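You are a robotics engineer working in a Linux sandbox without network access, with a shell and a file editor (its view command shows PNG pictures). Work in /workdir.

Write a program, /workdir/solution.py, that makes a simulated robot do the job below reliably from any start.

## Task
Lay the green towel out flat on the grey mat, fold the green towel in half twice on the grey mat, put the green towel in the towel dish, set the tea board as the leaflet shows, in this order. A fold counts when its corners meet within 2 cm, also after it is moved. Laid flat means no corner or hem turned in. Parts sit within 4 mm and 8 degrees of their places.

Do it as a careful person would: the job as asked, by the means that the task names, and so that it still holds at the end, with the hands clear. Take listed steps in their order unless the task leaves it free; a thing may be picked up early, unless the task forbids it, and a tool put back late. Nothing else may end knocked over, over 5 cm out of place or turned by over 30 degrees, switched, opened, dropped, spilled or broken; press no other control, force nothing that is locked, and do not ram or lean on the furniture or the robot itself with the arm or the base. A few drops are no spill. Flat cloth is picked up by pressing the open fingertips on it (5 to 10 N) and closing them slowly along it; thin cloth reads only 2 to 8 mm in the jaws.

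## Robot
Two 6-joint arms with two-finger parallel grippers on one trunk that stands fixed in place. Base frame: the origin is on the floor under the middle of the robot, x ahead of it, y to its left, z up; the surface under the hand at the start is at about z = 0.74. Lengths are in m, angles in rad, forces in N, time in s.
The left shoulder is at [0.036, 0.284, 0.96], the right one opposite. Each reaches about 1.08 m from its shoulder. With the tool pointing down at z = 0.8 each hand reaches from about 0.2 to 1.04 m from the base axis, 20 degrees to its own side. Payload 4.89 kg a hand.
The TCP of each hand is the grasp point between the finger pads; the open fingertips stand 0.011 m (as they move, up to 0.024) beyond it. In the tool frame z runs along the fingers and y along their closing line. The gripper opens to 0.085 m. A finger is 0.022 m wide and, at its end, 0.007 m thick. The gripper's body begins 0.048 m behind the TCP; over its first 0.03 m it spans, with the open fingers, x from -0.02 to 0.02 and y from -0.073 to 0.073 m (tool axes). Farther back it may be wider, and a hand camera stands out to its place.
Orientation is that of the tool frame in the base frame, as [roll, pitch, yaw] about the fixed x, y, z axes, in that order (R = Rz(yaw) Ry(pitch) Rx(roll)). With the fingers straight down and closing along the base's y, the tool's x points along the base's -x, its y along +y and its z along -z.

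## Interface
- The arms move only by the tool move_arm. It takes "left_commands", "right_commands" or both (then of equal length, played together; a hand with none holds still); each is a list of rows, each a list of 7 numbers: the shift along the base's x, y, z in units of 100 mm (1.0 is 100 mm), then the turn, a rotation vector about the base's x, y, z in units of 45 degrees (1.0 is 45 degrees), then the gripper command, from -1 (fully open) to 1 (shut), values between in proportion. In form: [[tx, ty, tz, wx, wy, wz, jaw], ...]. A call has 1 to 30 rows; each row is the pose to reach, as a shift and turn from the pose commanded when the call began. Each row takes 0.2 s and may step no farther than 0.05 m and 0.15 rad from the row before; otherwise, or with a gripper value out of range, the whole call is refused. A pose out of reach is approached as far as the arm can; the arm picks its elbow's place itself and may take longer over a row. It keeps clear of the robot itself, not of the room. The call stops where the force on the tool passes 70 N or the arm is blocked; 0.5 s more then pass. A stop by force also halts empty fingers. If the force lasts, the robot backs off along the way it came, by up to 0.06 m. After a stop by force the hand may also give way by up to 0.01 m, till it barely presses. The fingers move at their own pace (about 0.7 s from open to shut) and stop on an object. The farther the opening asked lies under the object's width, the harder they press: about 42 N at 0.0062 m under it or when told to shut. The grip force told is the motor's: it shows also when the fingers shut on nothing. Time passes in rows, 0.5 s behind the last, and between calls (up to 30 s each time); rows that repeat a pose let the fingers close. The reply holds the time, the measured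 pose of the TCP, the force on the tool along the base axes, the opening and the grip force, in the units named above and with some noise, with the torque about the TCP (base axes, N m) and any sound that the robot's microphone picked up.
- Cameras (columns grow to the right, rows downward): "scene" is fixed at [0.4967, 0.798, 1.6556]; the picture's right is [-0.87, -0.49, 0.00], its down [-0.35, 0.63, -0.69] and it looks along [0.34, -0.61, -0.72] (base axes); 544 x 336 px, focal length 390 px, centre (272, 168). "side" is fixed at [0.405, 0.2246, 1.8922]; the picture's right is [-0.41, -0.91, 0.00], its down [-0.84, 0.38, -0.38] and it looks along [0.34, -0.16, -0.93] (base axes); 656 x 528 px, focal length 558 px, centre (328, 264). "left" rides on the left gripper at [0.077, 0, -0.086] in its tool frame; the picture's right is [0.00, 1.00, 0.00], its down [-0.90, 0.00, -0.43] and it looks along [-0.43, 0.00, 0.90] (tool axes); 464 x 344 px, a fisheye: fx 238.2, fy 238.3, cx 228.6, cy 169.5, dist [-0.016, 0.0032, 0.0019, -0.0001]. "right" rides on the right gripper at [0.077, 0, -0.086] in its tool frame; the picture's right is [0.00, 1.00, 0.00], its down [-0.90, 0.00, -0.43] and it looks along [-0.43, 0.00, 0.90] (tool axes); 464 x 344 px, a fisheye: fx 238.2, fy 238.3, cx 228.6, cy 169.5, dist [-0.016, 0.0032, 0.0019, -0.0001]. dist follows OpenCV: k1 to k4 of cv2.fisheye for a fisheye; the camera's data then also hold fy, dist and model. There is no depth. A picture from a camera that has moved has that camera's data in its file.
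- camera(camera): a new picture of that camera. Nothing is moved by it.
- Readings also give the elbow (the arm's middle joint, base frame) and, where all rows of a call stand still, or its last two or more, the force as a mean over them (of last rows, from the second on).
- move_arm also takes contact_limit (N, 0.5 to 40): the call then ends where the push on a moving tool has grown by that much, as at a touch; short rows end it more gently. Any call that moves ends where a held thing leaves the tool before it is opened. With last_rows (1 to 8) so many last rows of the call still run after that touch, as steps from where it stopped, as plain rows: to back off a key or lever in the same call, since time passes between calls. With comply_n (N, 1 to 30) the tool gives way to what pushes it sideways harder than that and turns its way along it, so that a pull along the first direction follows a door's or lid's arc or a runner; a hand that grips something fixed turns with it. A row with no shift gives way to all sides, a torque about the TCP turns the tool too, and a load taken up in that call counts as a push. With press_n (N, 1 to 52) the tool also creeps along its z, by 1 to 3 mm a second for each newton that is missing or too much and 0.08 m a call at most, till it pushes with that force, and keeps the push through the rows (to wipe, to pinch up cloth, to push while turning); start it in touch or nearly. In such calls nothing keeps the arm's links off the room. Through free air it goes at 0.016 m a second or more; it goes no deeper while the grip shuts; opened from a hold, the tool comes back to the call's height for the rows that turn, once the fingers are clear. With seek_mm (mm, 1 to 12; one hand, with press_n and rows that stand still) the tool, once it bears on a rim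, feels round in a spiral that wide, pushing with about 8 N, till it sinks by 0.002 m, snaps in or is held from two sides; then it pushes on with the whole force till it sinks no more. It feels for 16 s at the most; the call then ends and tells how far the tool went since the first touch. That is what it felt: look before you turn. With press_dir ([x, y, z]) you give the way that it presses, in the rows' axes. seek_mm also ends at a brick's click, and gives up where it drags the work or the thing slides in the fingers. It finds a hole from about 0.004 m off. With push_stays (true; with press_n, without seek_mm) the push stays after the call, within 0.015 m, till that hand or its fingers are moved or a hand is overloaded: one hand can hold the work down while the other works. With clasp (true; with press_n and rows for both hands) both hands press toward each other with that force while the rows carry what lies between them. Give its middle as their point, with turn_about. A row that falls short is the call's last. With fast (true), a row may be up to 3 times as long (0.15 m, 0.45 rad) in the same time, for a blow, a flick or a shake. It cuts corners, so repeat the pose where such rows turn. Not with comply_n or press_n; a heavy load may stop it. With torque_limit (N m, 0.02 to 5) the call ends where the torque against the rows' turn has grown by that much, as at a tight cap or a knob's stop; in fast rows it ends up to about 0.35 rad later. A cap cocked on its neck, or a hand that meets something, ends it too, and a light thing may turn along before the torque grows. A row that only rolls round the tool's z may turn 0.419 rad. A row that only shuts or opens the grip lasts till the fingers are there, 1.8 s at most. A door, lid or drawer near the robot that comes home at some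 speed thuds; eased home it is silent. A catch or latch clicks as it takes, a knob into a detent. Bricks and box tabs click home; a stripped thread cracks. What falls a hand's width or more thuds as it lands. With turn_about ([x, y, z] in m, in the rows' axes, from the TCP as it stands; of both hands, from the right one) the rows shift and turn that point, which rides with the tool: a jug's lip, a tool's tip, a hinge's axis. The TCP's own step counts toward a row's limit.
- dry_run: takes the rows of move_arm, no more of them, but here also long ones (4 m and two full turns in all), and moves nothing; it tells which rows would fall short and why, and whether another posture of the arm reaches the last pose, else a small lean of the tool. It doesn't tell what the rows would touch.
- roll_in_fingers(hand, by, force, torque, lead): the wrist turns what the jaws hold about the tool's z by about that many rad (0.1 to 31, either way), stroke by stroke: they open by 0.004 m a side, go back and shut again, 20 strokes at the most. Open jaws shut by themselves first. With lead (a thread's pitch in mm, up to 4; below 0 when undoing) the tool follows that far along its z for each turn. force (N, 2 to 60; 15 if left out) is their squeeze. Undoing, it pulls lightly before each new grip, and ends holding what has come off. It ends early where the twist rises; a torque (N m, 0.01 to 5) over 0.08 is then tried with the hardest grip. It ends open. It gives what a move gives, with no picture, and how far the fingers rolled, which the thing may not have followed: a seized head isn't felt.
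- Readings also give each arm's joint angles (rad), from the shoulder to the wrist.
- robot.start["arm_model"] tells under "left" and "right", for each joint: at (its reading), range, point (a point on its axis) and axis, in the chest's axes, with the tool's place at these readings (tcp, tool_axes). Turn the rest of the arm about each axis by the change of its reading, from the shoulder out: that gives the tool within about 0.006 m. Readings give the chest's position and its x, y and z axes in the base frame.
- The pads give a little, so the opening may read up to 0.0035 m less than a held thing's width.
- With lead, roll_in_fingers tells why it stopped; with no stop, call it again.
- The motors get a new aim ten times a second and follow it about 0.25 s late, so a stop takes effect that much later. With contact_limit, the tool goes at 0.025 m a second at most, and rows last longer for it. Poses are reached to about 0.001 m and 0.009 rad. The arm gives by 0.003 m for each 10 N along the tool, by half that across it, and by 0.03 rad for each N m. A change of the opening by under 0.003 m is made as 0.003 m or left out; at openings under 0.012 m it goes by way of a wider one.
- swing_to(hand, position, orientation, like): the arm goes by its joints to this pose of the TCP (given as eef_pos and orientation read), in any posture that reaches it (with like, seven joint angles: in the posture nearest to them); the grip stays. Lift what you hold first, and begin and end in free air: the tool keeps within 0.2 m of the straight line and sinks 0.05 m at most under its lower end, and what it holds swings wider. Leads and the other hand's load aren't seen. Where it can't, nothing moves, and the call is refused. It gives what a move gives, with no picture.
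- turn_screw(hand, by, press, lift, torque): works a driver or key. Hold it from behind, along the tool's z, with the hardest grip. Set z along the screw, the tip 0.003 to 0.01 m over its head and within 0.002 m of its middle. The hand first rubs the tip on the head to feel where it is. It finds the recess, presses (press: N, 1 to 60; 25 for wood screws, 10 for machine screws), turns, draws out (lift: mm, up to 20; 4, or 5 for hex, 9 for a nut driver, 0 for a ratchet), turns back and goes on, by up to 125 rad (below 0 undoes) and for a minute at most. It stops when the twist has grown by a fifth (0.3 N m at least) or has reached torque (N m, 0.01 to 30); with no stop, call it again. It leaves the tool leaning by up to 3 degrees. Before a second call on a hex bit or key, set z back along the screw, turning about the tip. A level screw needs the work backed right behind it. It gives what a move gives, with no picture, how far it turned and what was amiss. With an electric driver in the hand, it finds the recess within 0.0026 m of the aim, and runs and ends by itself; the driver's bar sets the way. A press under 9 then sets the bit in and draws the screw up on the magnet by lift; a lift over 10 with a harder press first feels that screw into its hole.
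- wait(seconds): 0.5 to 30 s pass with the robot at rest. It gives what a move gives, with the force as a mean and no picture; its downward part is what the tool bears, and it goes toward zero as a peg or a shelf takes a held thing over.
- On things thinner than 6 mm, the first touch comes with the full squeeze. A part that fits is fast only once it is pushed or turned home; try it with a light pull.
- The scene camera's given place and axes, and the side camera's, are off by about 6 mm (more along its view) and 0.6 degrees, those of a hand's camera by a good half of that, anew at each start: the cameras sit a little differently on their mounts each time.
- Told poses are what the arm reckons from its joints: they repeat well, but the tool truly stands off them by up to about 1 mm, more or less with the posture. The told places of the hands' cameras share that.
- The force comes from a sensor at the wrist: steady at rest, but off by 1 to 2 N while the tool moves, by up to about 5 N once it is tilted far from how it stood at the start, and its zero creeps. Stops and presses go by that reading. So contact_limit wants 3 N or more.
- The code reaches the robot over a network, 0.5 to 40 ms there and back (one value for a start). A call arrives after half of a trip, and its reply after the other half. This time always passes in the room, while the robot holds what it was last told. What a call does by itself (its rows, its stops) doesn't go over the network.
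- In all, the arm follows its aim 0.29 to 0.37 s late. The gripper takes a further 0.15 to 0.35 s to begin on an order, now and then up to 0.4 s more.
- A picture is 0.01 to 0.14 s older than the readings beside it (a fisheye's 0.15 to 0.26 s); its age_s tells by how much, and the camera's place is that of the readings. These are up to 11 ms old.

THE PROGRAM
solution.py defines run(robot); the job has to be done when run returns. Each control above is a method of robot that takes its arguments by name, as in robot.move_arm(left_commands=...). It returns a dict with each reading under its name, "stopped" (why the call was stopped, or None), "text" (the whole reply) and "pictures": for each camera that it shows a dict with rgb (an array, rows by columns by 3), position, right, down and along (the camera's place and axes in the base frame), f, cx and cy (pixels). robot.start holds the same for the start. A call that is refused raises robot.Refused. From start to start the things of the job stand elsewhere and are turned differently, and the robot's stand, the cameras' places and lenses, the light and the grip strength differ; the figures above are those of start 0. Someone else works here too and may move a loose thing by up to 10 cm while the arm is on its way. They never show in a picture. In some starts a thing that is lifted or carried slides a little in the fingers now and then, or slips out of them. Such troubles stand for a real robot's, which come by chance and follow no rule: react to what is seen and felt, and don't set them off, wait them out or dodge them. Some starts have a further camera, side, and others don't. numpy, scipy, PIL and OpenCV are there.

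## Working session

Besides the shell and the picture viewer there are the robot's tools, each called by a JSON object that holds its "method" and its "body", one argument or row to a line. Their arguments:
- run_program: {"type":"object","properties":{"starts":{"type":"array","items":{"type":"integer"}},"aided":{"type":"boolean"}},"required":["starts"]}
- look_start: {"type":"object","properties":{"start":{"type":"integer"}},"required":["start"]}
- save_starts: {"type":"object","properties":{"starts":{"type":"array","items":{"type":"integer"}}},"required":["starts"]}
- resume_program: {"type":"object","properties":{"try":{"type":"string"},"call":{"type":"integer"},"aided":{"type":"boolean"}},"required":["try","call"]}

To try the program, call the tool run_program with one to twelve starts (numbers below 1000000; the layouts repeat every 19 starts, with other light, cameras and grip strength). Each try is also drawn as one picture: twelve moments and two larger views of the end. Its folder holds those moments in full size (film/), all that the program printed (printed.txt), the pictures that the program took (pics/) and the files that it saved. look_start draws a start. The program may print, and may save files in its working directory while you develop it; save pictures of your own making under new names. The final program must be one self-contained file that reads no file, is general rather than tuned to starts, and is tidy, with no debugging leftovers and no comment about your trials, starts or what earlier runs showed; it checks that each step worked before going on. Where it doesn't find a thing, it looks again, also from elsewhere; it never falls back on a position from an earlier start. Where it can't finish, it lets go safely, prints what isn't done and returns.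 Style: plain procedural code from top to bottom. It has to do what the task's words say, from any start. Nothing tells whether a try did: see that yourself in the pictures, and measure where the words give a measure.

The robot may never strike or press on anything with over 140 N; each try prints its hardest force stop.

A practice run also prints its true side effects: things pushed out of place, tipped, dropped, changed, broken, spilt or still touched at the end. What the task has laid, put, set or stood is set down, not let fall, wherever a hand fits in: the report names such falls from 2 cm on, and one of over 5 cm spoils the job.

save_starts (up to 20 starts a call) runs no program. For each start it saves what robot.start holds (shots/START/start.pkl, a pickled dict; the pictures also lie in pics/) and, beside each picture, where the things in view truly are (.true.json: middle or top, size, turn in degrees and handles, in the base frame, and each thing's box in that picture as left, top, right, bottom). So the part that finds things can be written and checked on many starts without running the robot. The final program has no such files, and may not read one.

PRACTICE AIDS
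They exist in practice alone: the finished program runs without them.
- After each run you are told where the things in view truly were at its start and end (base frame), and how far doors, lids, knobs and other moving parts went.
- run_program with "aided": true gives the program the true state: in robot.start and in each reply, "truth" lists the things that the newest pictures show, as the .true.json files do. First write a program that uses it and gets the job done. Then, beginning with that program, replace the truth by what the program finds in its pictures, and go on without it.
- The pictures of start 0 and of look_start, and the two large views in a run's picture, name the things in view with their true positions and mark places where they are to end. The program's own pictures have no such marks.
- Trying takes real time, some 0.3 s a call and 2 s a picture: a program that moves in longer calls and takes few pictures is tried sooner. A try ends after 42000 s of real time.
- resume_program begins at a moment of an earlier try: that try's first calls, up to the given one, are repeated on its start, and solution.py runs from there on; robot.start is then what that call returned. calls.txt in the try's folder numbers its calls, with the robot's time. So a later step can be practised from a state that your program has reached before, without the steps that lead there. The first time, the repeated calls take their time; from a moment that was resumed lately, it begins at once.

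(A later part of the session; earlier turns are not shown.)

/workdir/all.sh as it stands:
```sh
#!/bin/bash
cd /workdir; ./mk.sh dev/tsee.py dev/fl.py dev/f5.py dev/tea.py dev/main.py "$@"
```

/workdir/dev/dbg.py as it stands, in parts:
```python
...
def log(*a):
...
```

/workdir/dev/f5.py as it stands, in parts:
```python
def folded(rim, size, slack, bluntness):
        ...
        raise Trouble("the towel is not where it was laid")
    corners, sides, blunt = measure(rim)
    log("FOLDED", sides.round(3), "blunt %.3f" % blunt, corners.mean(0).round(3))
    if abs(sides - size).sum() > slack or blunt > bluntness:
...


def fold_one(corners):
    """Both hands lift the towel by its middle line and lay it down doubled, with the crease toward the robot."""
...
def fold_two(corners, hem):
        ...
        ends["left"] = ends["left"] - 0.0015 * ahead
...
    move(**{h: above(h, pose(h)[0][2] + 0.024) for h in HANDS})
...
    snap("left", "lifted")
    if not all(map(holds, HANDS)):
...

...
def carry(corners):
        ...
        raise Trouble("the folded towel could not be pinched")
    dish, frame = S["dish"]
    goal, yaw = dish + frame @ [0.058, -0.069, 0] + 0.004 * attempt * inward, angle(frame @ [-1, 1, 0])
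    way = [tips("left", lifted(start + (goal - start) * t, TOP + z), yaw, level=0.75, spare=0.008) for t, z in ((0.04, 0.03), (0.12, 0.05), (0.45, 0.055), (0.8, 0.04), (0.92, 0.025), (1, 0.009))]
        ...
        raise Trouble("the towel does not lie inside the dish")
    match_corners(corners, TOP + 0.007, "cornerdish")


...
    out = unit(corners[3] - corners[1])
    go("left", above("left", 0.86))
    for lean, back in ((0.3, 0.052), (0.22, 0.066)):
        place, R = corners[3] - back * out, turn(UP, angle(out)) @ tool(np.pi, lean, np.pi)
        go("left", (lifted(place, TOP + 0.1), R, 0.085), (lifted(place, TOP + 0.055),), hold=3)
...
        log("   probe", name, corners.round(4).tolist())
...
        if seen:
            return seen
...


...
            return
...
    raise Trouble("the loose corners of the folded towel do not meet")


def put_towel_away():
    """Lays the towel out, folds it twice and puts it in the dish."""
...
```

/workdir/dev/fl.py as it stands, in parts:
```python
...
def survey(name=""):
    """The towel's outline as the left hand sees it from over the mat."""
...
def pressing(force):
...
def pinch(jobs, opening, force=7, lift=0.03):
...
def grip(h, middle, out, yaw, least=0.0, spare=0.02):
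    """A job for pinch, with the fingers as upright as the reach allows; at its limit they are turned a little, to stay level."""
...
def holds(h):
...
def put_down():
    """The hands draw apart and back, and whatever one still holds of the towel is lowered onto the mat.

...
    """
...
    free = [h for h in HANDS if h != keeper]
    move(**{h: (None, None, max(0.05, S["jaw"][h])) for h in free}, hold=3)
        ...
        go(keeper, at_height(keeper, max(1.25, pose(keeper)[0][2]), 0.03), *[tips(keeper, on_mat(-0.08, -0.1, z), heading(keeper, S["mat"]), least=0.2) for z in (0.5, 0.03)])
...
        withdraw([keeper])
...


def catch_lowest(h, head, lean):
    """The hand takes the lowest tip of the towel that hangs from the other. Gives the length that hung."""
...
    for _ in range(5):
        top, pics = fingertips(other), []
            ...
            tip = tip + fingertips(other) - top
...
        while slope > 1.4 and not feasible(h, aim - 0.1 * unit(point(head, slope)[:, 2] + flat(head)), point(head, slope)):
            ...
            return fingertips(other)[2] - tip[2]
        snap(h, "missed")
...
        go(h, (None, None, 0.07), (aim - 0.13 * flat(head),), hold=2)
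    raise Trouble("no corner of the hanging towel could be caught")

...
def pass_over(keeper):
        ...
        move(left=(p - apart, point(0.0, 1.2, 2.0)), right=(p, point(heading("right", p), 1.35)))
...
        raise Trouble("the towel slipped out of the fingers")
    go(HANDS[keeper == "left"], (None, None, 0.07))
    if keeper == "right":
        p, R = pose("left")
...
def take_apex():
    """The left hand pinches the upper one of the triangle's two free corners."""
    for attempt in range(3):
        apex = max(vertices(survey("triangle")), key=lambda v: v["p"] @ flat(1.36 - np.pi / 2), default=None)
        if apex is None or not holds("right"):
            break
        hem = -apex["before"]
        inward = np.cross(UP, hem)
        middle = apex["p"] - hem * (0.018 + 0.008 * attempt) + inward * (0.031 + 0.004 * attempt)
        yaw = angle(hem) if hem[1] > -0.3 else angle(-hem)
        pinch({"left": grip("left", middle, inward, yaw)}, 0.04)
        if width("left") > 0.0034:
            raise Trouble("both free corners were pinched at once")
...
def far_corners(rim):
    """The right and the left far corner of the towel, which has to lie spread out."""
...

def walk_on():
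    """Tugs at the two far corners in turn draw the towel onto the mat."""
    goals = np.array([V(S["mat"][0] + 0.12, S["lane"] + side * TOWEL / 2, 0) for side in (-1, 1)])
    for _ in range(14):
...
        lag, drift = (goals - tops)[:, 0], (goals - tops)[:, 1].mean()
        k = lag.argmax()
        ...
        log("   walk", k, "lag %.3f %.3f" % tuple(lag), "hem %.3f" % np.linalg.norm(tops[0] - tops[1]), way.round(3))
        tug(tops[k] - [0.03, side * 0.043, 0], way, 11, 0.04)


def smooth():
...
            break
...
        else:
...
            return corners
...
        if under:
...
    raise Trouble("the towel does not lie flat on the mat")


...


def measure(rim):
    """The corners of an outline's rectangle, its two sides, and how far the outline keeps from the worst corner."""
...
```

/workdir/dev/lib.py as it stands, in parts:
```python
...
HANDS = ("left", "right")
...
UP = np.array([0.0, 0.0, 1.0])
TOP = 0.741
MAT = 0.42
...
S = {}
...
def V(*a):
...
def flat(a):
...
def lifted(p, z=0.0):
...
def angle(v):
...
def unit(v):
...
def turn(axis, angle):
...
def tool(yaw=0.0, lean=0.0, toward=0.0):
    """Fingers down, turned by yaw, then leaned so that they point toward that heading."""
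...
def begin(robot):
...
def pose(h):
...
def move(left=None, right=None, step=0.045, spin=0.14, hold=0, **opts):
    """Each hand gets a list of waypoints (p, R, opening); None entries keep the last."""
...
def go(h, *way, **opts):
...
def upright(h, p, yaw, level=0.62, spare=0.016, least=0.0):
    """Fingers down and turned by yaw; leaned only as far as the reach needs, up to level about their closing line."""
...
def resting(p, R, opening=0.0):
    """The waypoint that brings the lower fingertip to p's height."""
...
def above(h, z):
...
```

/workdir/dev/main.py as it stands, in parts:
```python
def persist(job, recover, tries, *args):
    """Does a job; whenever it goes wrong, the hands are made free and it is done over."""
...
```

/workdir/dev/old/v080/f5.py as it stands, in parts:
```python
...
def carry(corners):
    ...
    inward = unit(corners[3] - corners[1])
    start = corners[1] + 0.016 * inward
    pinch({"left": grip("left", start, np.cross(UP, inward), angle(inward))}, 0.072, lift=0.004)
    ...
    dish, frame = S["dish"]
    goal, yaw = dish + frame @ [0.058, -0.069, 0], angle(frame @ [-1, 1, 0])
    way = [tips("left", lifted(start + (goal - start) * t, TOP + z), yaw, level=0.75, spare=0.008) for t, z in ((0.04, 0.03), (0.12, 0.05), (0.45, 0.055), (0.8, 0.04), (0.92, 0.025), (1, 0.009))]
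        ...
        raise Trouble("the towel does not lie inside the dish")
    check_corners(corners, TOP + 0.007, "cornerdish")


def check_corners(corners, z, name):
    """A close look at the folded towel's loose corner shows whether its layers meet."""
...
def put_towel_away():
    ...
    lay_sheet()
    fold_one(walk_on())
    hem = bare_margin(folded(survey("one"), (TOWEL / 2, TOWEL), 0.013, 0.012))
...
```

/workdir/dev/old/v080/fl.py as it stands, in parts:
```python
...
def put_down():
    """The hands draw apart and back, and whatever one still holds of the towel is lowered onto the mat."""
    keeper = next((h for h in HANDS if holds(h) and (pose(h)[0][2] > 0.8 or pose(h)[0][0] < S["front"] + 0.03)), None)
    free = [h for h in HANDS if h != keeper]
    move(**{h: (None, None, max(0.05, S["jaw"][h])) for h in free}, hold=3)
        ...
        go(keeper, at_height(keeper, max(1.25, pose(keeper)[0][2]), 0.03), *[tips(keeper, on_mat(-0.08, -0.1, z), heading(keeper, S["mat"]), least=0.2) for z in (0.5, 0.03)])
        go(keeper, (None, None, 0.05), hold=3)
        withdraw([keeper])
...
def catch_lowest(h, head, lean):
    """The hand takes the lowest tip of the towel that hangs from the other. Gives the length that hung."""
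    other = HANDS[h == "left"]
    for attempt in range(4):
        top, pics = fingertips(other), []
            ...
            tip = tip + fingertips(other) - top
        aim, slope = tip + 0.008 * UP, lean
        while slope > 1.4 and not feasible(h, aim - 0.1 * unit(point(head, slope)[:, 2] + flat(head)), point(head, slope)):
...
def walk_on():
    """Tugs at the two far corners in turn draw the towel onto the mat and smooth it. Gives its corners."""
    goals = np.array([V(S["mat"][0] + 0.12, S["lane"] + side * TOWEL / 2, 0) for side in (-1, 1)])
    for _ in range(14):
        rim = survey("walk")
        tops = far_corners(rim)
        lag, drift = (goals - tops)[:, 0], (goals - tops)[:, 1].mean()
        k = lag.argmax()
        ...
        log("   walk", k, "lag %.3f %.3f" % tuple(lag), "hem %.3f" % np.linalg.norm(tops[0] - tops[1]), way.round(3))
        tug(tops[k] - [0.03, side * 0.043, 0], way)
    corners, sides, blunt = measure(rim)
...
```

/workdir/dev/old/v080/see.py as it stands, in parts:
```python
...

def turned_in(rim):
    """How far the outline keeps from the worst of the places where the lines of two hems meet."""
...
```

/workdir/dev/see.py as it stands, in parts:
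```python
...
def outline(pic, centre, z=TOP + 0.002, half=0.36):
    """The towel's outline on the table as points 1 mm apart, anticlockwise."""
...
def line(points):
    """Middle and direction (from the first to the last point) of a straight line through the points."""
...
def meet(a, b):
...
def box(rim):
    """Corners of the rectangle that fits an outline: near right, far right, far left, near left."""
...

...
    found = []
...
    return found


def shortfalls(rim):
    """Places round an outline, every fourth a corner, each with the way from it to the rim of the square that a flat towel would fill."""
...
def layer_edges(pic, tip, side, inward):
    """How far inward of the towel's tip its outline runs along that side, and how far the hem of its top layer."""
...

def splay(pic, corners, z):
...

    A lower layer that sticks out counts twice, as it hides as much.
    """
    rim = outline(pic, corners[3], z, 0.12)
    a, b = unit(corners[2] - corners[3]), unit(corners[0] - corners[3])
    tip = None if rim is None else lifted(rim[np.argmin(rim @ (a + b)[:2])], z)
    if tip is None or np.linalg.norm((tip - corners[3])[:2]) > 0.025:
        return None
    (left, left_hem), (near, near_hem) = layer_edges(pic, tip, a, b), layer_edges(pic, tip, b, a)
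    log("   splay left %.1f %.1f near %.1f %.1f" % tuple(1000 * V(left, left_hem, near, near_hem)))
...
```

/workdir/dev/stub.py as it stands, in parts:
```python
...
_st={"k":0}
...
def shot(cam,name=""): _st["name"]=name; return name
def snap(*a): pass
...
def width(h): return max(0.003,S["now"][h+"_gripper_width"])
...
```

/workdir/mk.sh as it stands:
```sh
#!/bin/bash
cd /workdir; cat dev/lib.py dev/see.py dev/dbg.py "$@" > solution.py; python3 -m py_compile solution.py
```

View /workdir/v/a.png

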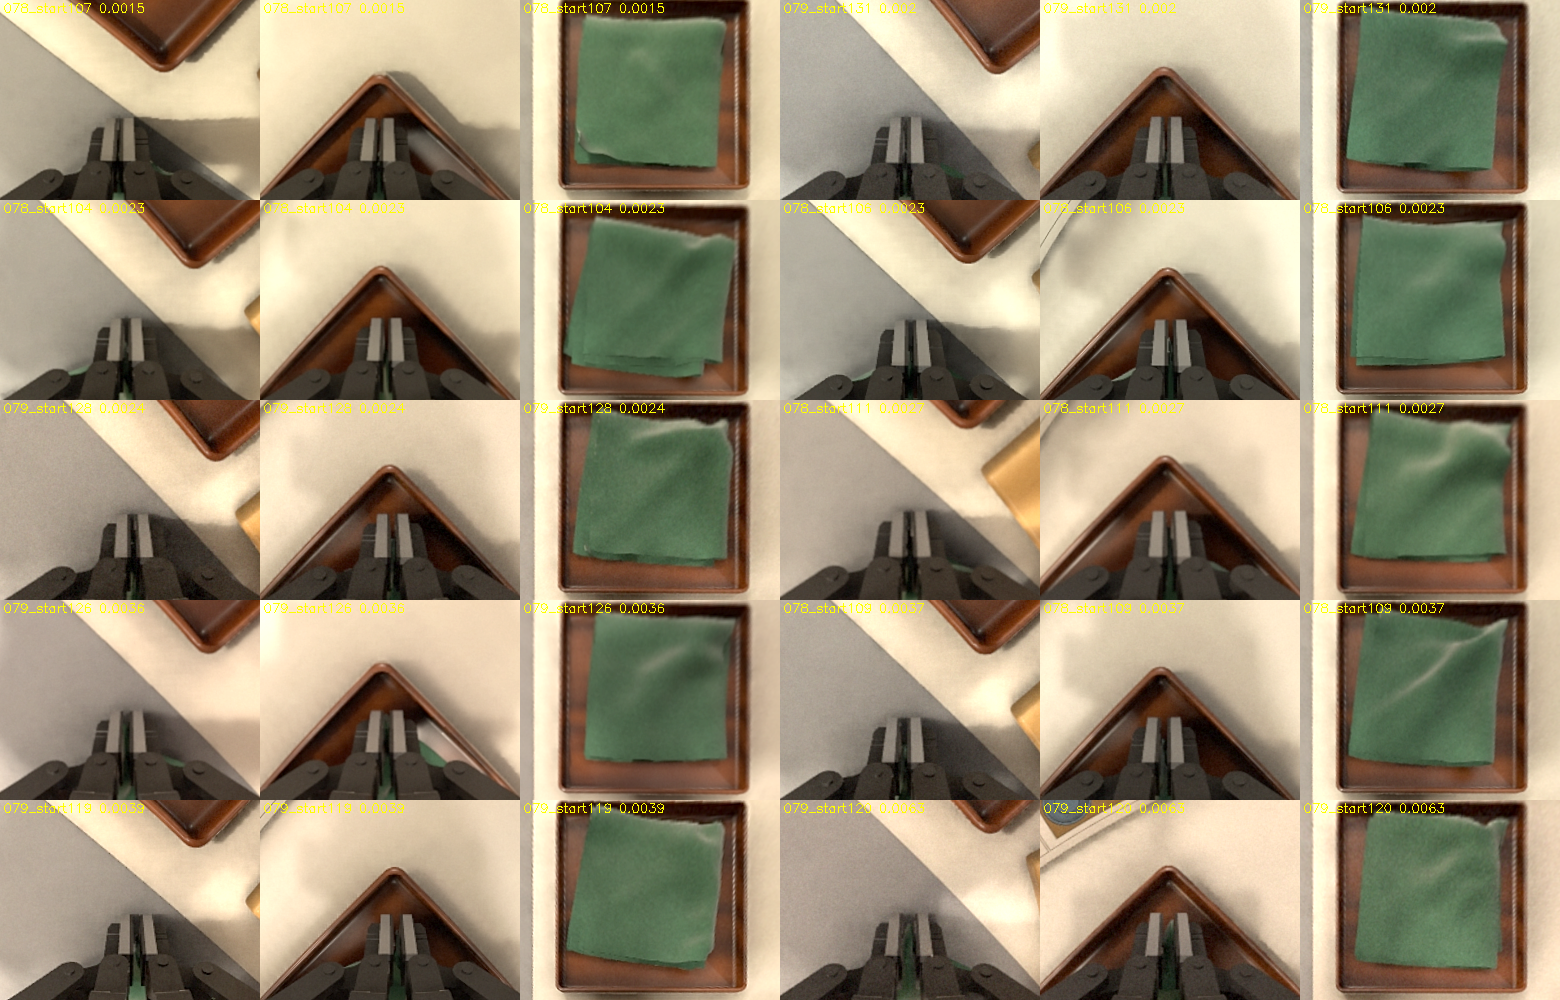

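```bash
cd /workdir && python3 - <<'E'
def sub(f,a,b):
    s=open(f).read(); assert s.count(a)==1,(f,a,s.count(a)); open(f,'w').write(s.replace(a,b))
def cut(f,a,z,b):
    s=open(f).read(); i=s.index(a); j=s.index(z,i) if z else len(s); open(f,'w').write(s[:i]+b+s[j:])
cut('dev/see.py','def turned_in(','def shortfalls(','''def lost_tips(rim):
    """For each corner, the place where the lines of its two hems meet, and how far the outline keeps from it."""
    found = []
    for corner in box(rim):
        at = np.linalg.norm(rim - corner[:2], axis=1).argmin()
        tip = meet(*[line(rim[(at + k * np.arange(22, 60)) % len(rim)]) for k in (-1, 1)])
        tip = tip if np.linalg.norm(tip - corner[:2]) < 0.03 else corner[:2]
        found.append((lifted(tip), np.linalg.norm(rim - tip, axis=1).min()))
    return found


''')
cut('dev/see.py','def splay(',None,'''def splay(pic, corners, z):
    """The top layer's loose corner, the way from it to that of the outline, and how far apart the loose corners seem.

    A lower layer that sticks out counts twice, as it hides as much.
    """
    rim = outline(pic, corners[3], z, 0.12)
    a, b = unit(corners[2] - corners[3]), unit(corners[0] - corners[3])
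    tip = None if rim is None else lifted(rim[np.argmin(rim @ (a + b)[:2])], z)
    if tip is None or np.linalg.norm((tip - corners[3])[:2]) > 0.025:
        return None
    (left, left_hem), (near, near_hem) = layer_edges(pic, tip, a, b), layer_edges(pic, tip, b, a)
    log("   splay left %.1f %.1f near %.1f %.1f" % tuple(1000 * V(left, left_hem, near, near_hem)))
    way = (left - left_hem) * b + (near - near_hem) * a
    return tip + left_hem * b + near_hem * a, way, np.linalg.norm(way + min(0, left + 0.003) * b)
''')
cut('dev/fl.py','    corners, sides, blunt = measure(rim)\n    log("FLAT"','def measure(','''

def smooth():
    """Strokes of the fingertips unroll tips that are turned in and draw out what falls short of a square. Gives the towel's corners."""
    strokes = np.zeros(16, int)
    for attempt in range(12):
        rim = survey("smooth")
        corners, ends, places = box(rim), lost_tips(rim), shortfalls(rim)
        lost, short = V(*[gap for _, gap in ends]), V(*[np.linalg.norm(way) for _, way in places])
        log("   smooth lost", (lost * 1000).round(), "short", (short * 1000).round().astype(int))
        if short.max() > 0.045 or abs(corners - S["mat"]).max() > MAT / 2 + 0.01:
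            break
        if lost.max() > 0.007 + 0.0002 * attempt:
            k = 4 * lost.argmax()
            out = unit(corners[k // 4] - corners.mean(0))
            tip, gap = ends[k // 4]
            edge = lifted(rim[np.argmin(3 * abs((rim - tip[:2]) @ np.cross(UP, out)[:2]) - rim @ out[:2])])
            way, under = gap * out, (strokes[k] + (k in (4, 8))) % 2
        elif short.max() > 0.009 + 0.0006 * attempt:
            k = short.argmax()
            (edge, way), under = places[k], strokes[k] % 3 == 2
            out = unit(way) if k % 4 else unit(edge - corners.mean(0))
        else:
            log("FLAT", measure(rim)[1].round(3), "blunt %.3f" % measure(rim)[2], "strokes", attempt)
            return corners
        roll = under * np.clip(1.8 * np.linalg.norm(way), 0.025, 0.045)
        log("   stroke", k, under, (way * 1000).round())
        if under:
            tug(edge - 0.008 * out, -roll * out)
        tug(edge - (0.012 + 0.5 * roll) * out, roll * out if under else way + 0.003 * unit(way))
        strokes[k] += 1
    raise Trouble("the towel does not lie flat on the mat")


def tug(start, way, force=4, opening=0.0, z=TOP):
    """The left hand's fingertips press on the cloth, which lies on the height z, and slide it along."""
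    R = upright("left", lifted(start + way * (way[0] > 0), z), 0.0, spare=0.02)
    go("left", above("left", z + 0.05), *[resting(lifted(start, z + height), R, opening) for height in (0.07, 0.015)], hold=1)
    go("left", resting(lifted(start, z + 0.003), R, opening), step=0.008)
    go("left", (None,), hold=2, **pressing(force))
    go("left", (pose("left")[0] + way,), step=min(0.01, np.linalg.norm(way) / 2.9), hold=1, **pressing(force))


''')
sub('dev/fl.py','onto the mat and smooth it. Gives its corners."""','onto the mat."""')
sub('dev/fl.py','''        rim = survey("walk")
        tops = far_corners(rim)
''','''        tops = far_corners(survey("walk"))
''')
sub('dev/fl.py','side * 0.043, 0], way)','side * 0.043, 0], way, 11, 0.04)')
sub('dev/fl.py','''    keeper = next((h for h in HANDS if holds(h) and (pose(h)[0][2] > 0.8 or pose(h)[0][0] < S["front"] + 0.03)), None)
''','''    shut = [h for h in HANDS if S["jaw"][h] == 0]
    if shut and not any(map(holds, HANDS)) and all(pose(h)[0][2] > 1.0 for h in HANDS):
        move(**{h: (None, None, 0.0) for h in HANDS}, hold=2)
    keeper = next((h for h in [*filter(holds, HANDS), *shut] if pose(h)[0][2] > 0.8 or pose(h)[0][0] < S["front"] + 0.03), None)
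''')
sub('dev/fl.py','''is lowered onto the mat."""''','''is lowered onto the mat.

    If the towel was lost in the air, both grippers first shut to feel whether it has caught on a finger.
    """''')
sub('dev/fl.py','go(keeper, (None, None, 0.05), hold=3)','go(keeper, (None, None, 0.085), hold=3)')
sub('dev/fl.py','''    other = HANDS[h == "left"]
    for attempt in range(4):''','''    other, deeper = HANDS[h == "left"], 0.0
    for _ in range(5):''')
sub('dev/fl.py','aim, slope = tip + 0.008 * UP, lean','aim, slope = tip + (0.008 + deeper) * UP + 0.5 * deeper * flat(head), lean')
sub('dev/fl.py','''        snap(h, "missed")
''','''        snap(h, "missed")
        deeper += 0.012
''')
sub('dev/fl.py','''    go(HANDS[keeper == "left"], (None, None, 0.07))
''','''    if not holds(keeper):
        raise Trouble("the towel slipped out of the fingers")
    go(HANDS[keeper == "left"], (None, None, 0.07))
''')
sub('dev/f5.py','''    move(**{h: above(h, pose(h)[0][2] + 0.024) for h in HANDS})
''','''    snap("left", "ridge")
    ends["left"] = ends["left"] - 0.01 * ahead
    go("left", (None, None, 0.026), hold=2)
    go("left", resting(lifted(ends["left"], TOP + 0.004), R, 0.026), step=0.005, hold=2)
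    snap("left", "regrip")
    go("left", *[(None, None, w) for w in (0.018, 0.01, 0.0)], hold=2)
    move(**{h: above(h, pose(h)[0][2] + 0.024) for h in HANDS})
    log("REGRIP", width("left"))
''')
cut('dev/f5.py','    start = corners[1] + 0.016 * inward','    dish, frame = S["dish"]','''    for attempt in range(3):
        start = corners[1] + (0.017 + 0.007 * attempt) * inward
        pinch({"left": grip("left", start, np.cross(UP, inward), angle(inward))}, 0.072, lift=0.004)
        snap("left", "gathered")
        if width("left") > 0.003 - 0.001 * attempt:
            break
        go("left", (None, None, 0.04), hold=3)
    else:
        raise Trouble("the folded towel could not be pinched")
''')
sub('dev/f5.py','goal, yaw = dish + frame @ [0.058, -0.069, 0],','goal, yaw = dish + frame @ [0.058, -0.069, 0] + 0.004 * attempt * inward,')
cut('dev/f5.py','def check_corners(','def put_towel_away(','''def loose_corners(corners, z, name):
    """What a close look at the folded towel's loose corners shows."""
    out = unit(corners[3] - corners[1])
    go("left", above("left", 0.86))
    for lean, back in ((0.3, 0.052), (0.22, 0.066)):
        place, R = corners[3] - back * out, turn(UP, angle(out)) @ tool(np.pi, lean, np.pi)
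        go("left", (lifted(place, TOP + 0.1), R, 0.085), (lifted(place, TOP + 0.055),), hold=3)
        seen = splay(shot("left", name), corners, z)
        log("   probe", name, corners.round(4).tolist())
        log("SPLAY", seen and seen[2])
        if seen:
            return seen
    raise Trouble("the loose corners of the folded towel were not seen")


def match_corners(corners, z, name):
    """Light strokes draw the top layer's loose corner toward those below it, until they are seen to meet."""
    for attempt in range(5):
        top, way, apart = loose_corners(corners, z, name)
        if apart < 0.014 + 0.001 * attempt:
            return
        tug(top + 0.025 * unit(corners[1] - corners[3]), unit(way) * min(apart - 0.008, 0.011), z=z + 0.002)
    raise Trouble("the loose corners of the folded towel do not meet")


''')
s=open('dev/f5.py').read().replace('check_corners','match_corners').replace('    fold_one(walk_on())','    walk_on()\n    fold_one(smooth())'); open('dev/f5.py','w').write(s)
E
cat dev/fake.py | head -70; cat dev/stub.py; ls dev/e2*.py; cat dev/inject.py
```

```text
"""Kinematic stand-in for the robot: runs solution.py offline to catch errors in paths."""
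import sys, pickle, json, glob, os, numpy as np
from scipy.spatial.transform import Rotation as Rot
def segd(a,b,c,d):
    t=np.linspace(0,1,9)[:,None]; return np.linalg.norm((a+(b-a)*t)[:,None]-(c+(d-c)*t)[None],axis=-1).min()
class Fake:
    class Refused(Exception): pass
    def __init__(s, i, g, t0=None):
        s.start = pickle.load(open(f'/workdir/shots/{i}/start.pkl','rb')); s.g=g
        th={}
        for f in glob.glob(f'/workdir/shots/{i}/pics/*.true.json'):
            for t in json.load(open(f))['things']: th[(t['name'],str(t.get('centre',t.get('top'))))]=t
        s.start['truth']=list(th.values()); s.now=dict(s.start); s.held=None; s.gap=(9,); s.spare={'left':(9,),'right':(9,)}; s.n=0
    def caps(s,h,p,R):
        k=s.g['links'](h,p,R); b=np.array([.06,.42 if h=='left' else -.42,.96]); m=k['end']+k['across']*.134
        s.spare[h]=min(s.spare[h],(round(k['spare'],3),s.n))
        o=k['across']*.138
        return [(b+o,k['elbow']+o,.06),(k['elbow']+o,k['elbow'],.06),(k['elbow'],k['end'],.05),(k['end'],m,.05),(m,k['wrist'],.05),(k['wrist'],p-.06*R[:,2],.045),(p-.06*R[:,2],p,.012),(p-.055*R[:,2]-.05*R[:,1],p-.055*R[:,2]+.05*R[:,1],.018),(p-.09*R[:,2],p-.09*R[:,2]+.08*R[:,0],.022)]
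    def move_arm(s, **k):
        n=dict(s.now); s.n+=1; P={}
        N=len(k.get('left_commands') or k.get('right_commands'))
        for h in ('left','right'):
            rows=k.get(h+'_commands'); p0=np.array(n[h+'_eef_pos']); R0=Rot.from_euler('xyz',n[h+'_orientation'])
            P[h]=[(p0,R0.as_matrix())]*N
            if rows:
                a=np.array([[0]*7]+rows,float); f=3 if k.get('fast') else 1
                assert len(rows)<=30 and np.linalg.norm(np.diff(a[:,:3],axis=0),axis=1).max()<=0.5*f
                P[h]=[(p0+r[:3]*.1,(Rot.from_rotvec(r[3:6]*np.pi/4)*R0).as_matrix()) for r in a[1:]]
                n[h+'_eef_pos']=P[h][-1][0].round(4).tolist()
                n[h+'_orientation']=Rot.from_matrix(P[h][-1][1]).as_euler('xyz').tolist()
                n[h+'_gripper_width']=max(0.0015,(1-a[-1,6])*.0425); n['time_s']=s.now['time_s']+.2*len(rows)+.5
                if a[-1,6]>.9 and s.now[h+'_gripper_width']>0.01: s.held=h
        for l,r in zip(P['left'],P['right']):
            A,B=s.caps('left',*l),s.caps('right',*r)
            s.gap=min(s.gap,min((round(segd(a[0],a[1],b[0],b[1])-a[2]-b[2]+0.02*(i>=5 and j>=3),3),s.n,i,j) for i,a in enumerate(A) for j,b in enumerate(B)))
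        if s.gap[0]<0.03 and s.gap[1]==s.n:
            import traceback; key=tuple(f.name for f in traceback.extract_stack()[3:-2])[:3]
            if key not in s.__dict__.setdefault('told',set()): s.told.add(key); print('   gap',float(s.gap[0]),s.gap[1:],key,np.round(l[0],3),np.round(r[0],3))
        if s.gap[0]<0.03: s.gap=(9,)
        if s.held:
            p=np.array(n[s.held+'_eef_pos'])
            for t in n['truth']:
                if t['name']=='green towel': t['own_corners']=(np.array([[0,0,-(.41 if p[2]>1.35 else .16)],[.05,0,-.15],[0,.05,-.1],[0,0,0]])+p).tolist()
        s.now=n; return n
    def camera(s, camera): return s.now
    def wait(s, seconds): return s.now
if __name__=='__main__':
    os.makedirs('/tmp/fake',exist_ok=True); os.chdir('/tmp/fake')
    for i in map(int,sys.argv[1:]):
        if os.path.exists('log.txt'): os.remove('log.txt')
        g={}; exec(compile(open('/workdir/solution.py').read(),'solution.py','exec'),g); r=Fake(i,g); g['_fake']=r
        if os.path.exists('/workdir/dev/stub.py'): exec(open('/workdir/dev/stub.py').read(),g)
        try: g['run'](r); print(i,'ok',round(r.now['time_s']),'gap',[float(x) for x in r.gap],'spare',{h:[float(x) for x in v] for h,v in r.spare.items()})
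        except Exception as e:
            import traceback; print(i,repr(e),[f.line[:70] for f in traceback.extract_tb(e.__traceback__)[1:4]]); print(open('log.txt').read().split('\n')[-2][:300])
import json as _j, glob as _g
_st={"k":0}
_my=truth("grey mat",_fake.start)[0]["top"][1]
def shot(cam,name=""): _st["name"]=name; return name
def snap(*a): pass
def find_mat(p,c): return V(.81,_my,0),0.0
def find_dish(p,c): return V(.885,_my-.343,0),0.0
def find_board(p,c): return V(.67,.113 if which() in (1,4) else _my-.315,0),1.6
def calibrate(p,m,y,d): return np.zeros(6),m,y
def towel_mask(pic,c,half,z):
    t=truth("green towel",_fake.start)[0]["centre"] if not _st.get("again") else _st["again"]; X,Y=np.meshgrid(*[np.arange(-half,half,.001)]*2)
    return np.hypot(X+c[0]-t[0],Y+c[1]-t[1])<.07
def hanging_tip(pics,top):
    _st["k"]+=1
    return top-[0,0,(.3 if top[1]<_my-.2 and top[0]>.72 else .33 if _st["k"]<4 and _st.get("twice") else .42)]
_st["twice"]=True
def outline(pic, c, *a, **k):
    x,y=.77,_my-.01; way=1
    if pic=="dish" and not _st.get("again"):
        _st["again"]=[(.885,_my-.343),(.7,_my),(.85,_my+.1)][which()%3]; _st["w"]=-1; return None
    if pic=="triangle":
        A=V(0.60,_my-0.2); P=[A,A+0.3*flat(1.36-.78)[:2],A+.424*flat(1.36)[:2]]
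    elif pic in ("walk","spread"):
        _st["w"]=_st.get("w",-1)+1; n=_st["w"]; y=S["lane"]; a=min(.938,.82+.05*((n+1)//2)); b=min(.9385,.821+.05*(n//2))
        P=[V(.62,y-.158),V(a,y-.158),V(b,y+.158),V(.62,y+.158)]
    else:
        x0,x1,y0,y1={"dish":(.806,.964,_my-.422,_my-.264),"over":(.55,.81,y-.158,y+.158),"flat":(x-.158,x+.158,y-.158,y+.158),"one":(.607,.771,S["lane"]-.158,S["lane"]+.158),"two":(.615,.778,S["edge"]+.01,S["edge"]+.172)}[pic.replace("staggered","one")]
        P=[V(x0,y0),V(x1,y0),V(x1,y1),V(x0,y1)]
    n=len(P)
    return np.concatenate([np.linspace(P[i],P[(i+1)%n],int(np.linalg.norm(P[i]-P[(i+1)%n])*1000),endpoint=False) for i in range(n)])
def squeezes(h): return False
def width(h): return max(0.003,S["now"][h+"_gripper_width"])
_T=Trouble
class Trouble(Exception):
    def __init__(s,*a):
        import traceback; print(a,[f.line[:60] for f in traceback.extract_stack()[2:-2]]); print(open('log.txt').read().split('\n')[-2][:300])
def hem_lines(*a):
    _st["h"]=_st.get("h",0)+1; return 0.0,0.01*(_st["h"]>1)
def set_board(): pass
def splay(*a): return 0.01
dev/e20.py
dev/e21.py
"""inject.py START : a Trouble after each call in turn; is the recovery feasible?"""
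import sys,os,io,contextlib,copy,re
sys.path.insert(0,'/workdir/dev')
from fake import *
os.makedirs('/tmp/fake',exist_ok=True); os.chdir('/tmp/fake')
for i in map(int,sys.argv[1:]):
    g={}; exec(compile(open('/workdir/solution.py').read(),'solution.py','exec'),g); r=Fake(i,g); g['_fake']=r
    exec(open('/workdir/dev/stub.py').read(),g); g['_st']['again']=(.85,-.2) if i!=6 else (.85,-.3)
    states=[]; orig=r.move_arm
    def spy(**k):
        out=orig(**k); import traceback
        states.append((dict(out),{h:(g['S']['jaw'][h] if h+'_commands' not in k else (1-k[h+'_commands'][-1][6])*.0425) for h in('left','right')},[f.name for f in traceback.extract_stack()[1:-2] if f.name not in('go','move','put_towel_away')])); return out
    r.move_arm=spy
    with contextlib.redirect_stdout(io.StringIO()):
        g['begin'](r); g['locate_mat'](); n0=len(states)
        try: g['put_towel_away']()
        except g['Trouble']: pass
    r.move_arm=orig; bad=0
    for n,(now,jaw,where),held in [(n,x,k) for n,x in enumerate(states[n0:]) for k in ('','l','r','lr') if all(x[1][{'l':'left','r':'right'}[c]]<1e-6 for c in k)]:
        g['holds']=lambda h: h[0] in held and g['S']['jaw'][h]==0
        r.now=g['S']['now']=now; g['S']['jaw']={h:0.0 if w<1e-6 else w for h,w in jaw.items()}; r.gap=(9,); buf=io.StringIO()
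        with contextlib.redirect_stdout(buf):
            try: g['put_down']()
            except g['Trouble']: pass
        o=buf.getvalue()
        gaps=[float(x) for x in re.findall(r'float64\((\S+)\)',o)]
        if 'INFEAS' in o or gaps and min(gaps)<0.025: print(i,n,held,where,min(gaps,default=None),re.findall(r"gap \(\S+ \d+, (\d, \d)",o)[:2],o[o.find('INFEAS'):][:170].strip() if 'INFEAS' in o else '')
```

```bash
cd /workdir && python3 - <<'E'
s=open('dev/stub.py').read()
s=s.replace('''    else:
        x0,x1''','''    elif pic=="smooth":
        _st["s"]=n=_st.get("s",-1)+1; y=S["lane"]; P=[V(.62,y-.158),V(.936,y-.158),V(.936,y+.158),V(.62,y+.158)]
        if n<4: P[n:n+1]=[P[n]+.02*unit(P[n-1]-P[n]),P[n]+.02*unit(P[(n+1)%4]-P[n])]
        elif n<8: m=(P[n-4]+P[(n-3)%4])/2; P.insert(n-3,m+.022*unit(np.mean(P,0)-m))
    else:
        x0,x1''')
s=s.replace('def splay(*a): return 0.01','''def splay(p,c,z):
    _st["sp"]=_st.get("sp",0)+1; return c[3]-[0,.015,0],V(0,.015,0),0.02 if _st["sp"]%2 else 0.01''')
s=s.replace('max(0.003,','max(0.0032,')
open('dev/stub.py','w').write(s)
E
cat > dev/e32.py <<'E'


def run(robot):
    begin(robot)
    with contextlib.suppress(Trouble):
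        persist(locate_mat, None, 3)
        persist(put_towel_away, None, 1)
        print("lies folded")
E
./all.sh && python3 dev/fake.py 0 1 6 7 9 2>&1 | cut -c1-250; grep -a "stroke" /tmp/fake/log.txt
```

```text
('the towel is not where it was laid',) ['return job(*args)', 'carry(corners)', 'corners = folded(outline(shot("left", "dish"), dish, TOP + 0']
RESULT {'l': 0.0032}
put_towel_away, attempt 1: the towel is not where it was laid
The towel lies folded in its dish and the tea board is set.
0 ok 844 gap [0.047, 211.0, 2.0, 4.0] spare {'left': [0.005, 262.0], 'right': [0.008, 11.0]}
('the towel is not where it was laid',) ['return job(*args)', 'carry(corners)', 'corners = folded(outline(shot("left", "dish"), dish, TOP + 0']
RESULT {'l': 0.0032}
put_towel_away, attempt 1: the towel is not where it was laid
The towel lies folded in its dish and the tea board is set.
1 ok 847 gap [0.051, 44.0, 5.0, 3.0] spare {'left': [0.007, 243.0], 'right': [0.007, 23.0]}
('the towel is not where it was laid',) ['return job(*args)', 'carry(corners)', 'corners = folded(outline(shot("left", "dish"), dish, TOP + 0']
RESULT {'l': 0.0032}
put_towel_away, attempt 1: the towel is not where it was laid
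The towel lies folded in its dish and the tea board is set.
6 ok 844 gap [0.03, 44.0, 5.0, 3.0] spare {'left': [0.008, 262.0], 'right': [0.017, 11.0]}
('the towel is not where it was laid',) ['return job(*args)', 'carry(corners)', 'corners = folded(outline(shot("left", "dish"), dish, TOP + 0']
RESULT {'l': 0.0032}
put_towel_away, attempt 1: the towel is not where it was laid
The towel lies folded in its dish and the tea board is set.
7 ok 845 gap [0.053, 240.0, 0.0, 7.0] spare {'left': [0.007, 242.0], 'right': [0.001, 12.0]}
('the towel is not where it was laid',) ['return job(*args)', 'carry(corners)', 'corners = folded(outline(shot("left", "dish"), dish, TOP + 0']
RESULT {'l': 0.0032}
put_towel_away, attempt 1: the towel is not where it was laid
The towel lies folded in its dish and the tea board is set.
9 ok 844 gap [0.061, 211.0, 0.0, 3.0] spare {'left': [0.006, 243.0], 'right': [0.005, 23.0]}
   stroke 0 0 [-10. -10.   0.]
   stroke 4 1 [ 10. -10.   0.]
   stroke 8 1 [10. 10.  0.]
   stroke 12 0 [-10.  10.   0.]
   stroke 2 False [ -2. -18.   0.]
   stroke 6 False [18. -2.  0.]
   stroke 10 False [ 2. 18.  0.]
   stroke 14 False [-18.   2.   0.]
FLAT [0.316 0.316] blunt 0.000 strokes 8
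FLAT [0.316 0.316] blunt 0.000 strokes 0
```

```bash
cd /workdir && ./all.sh dev/e32.py
```

```text
(no output)
```

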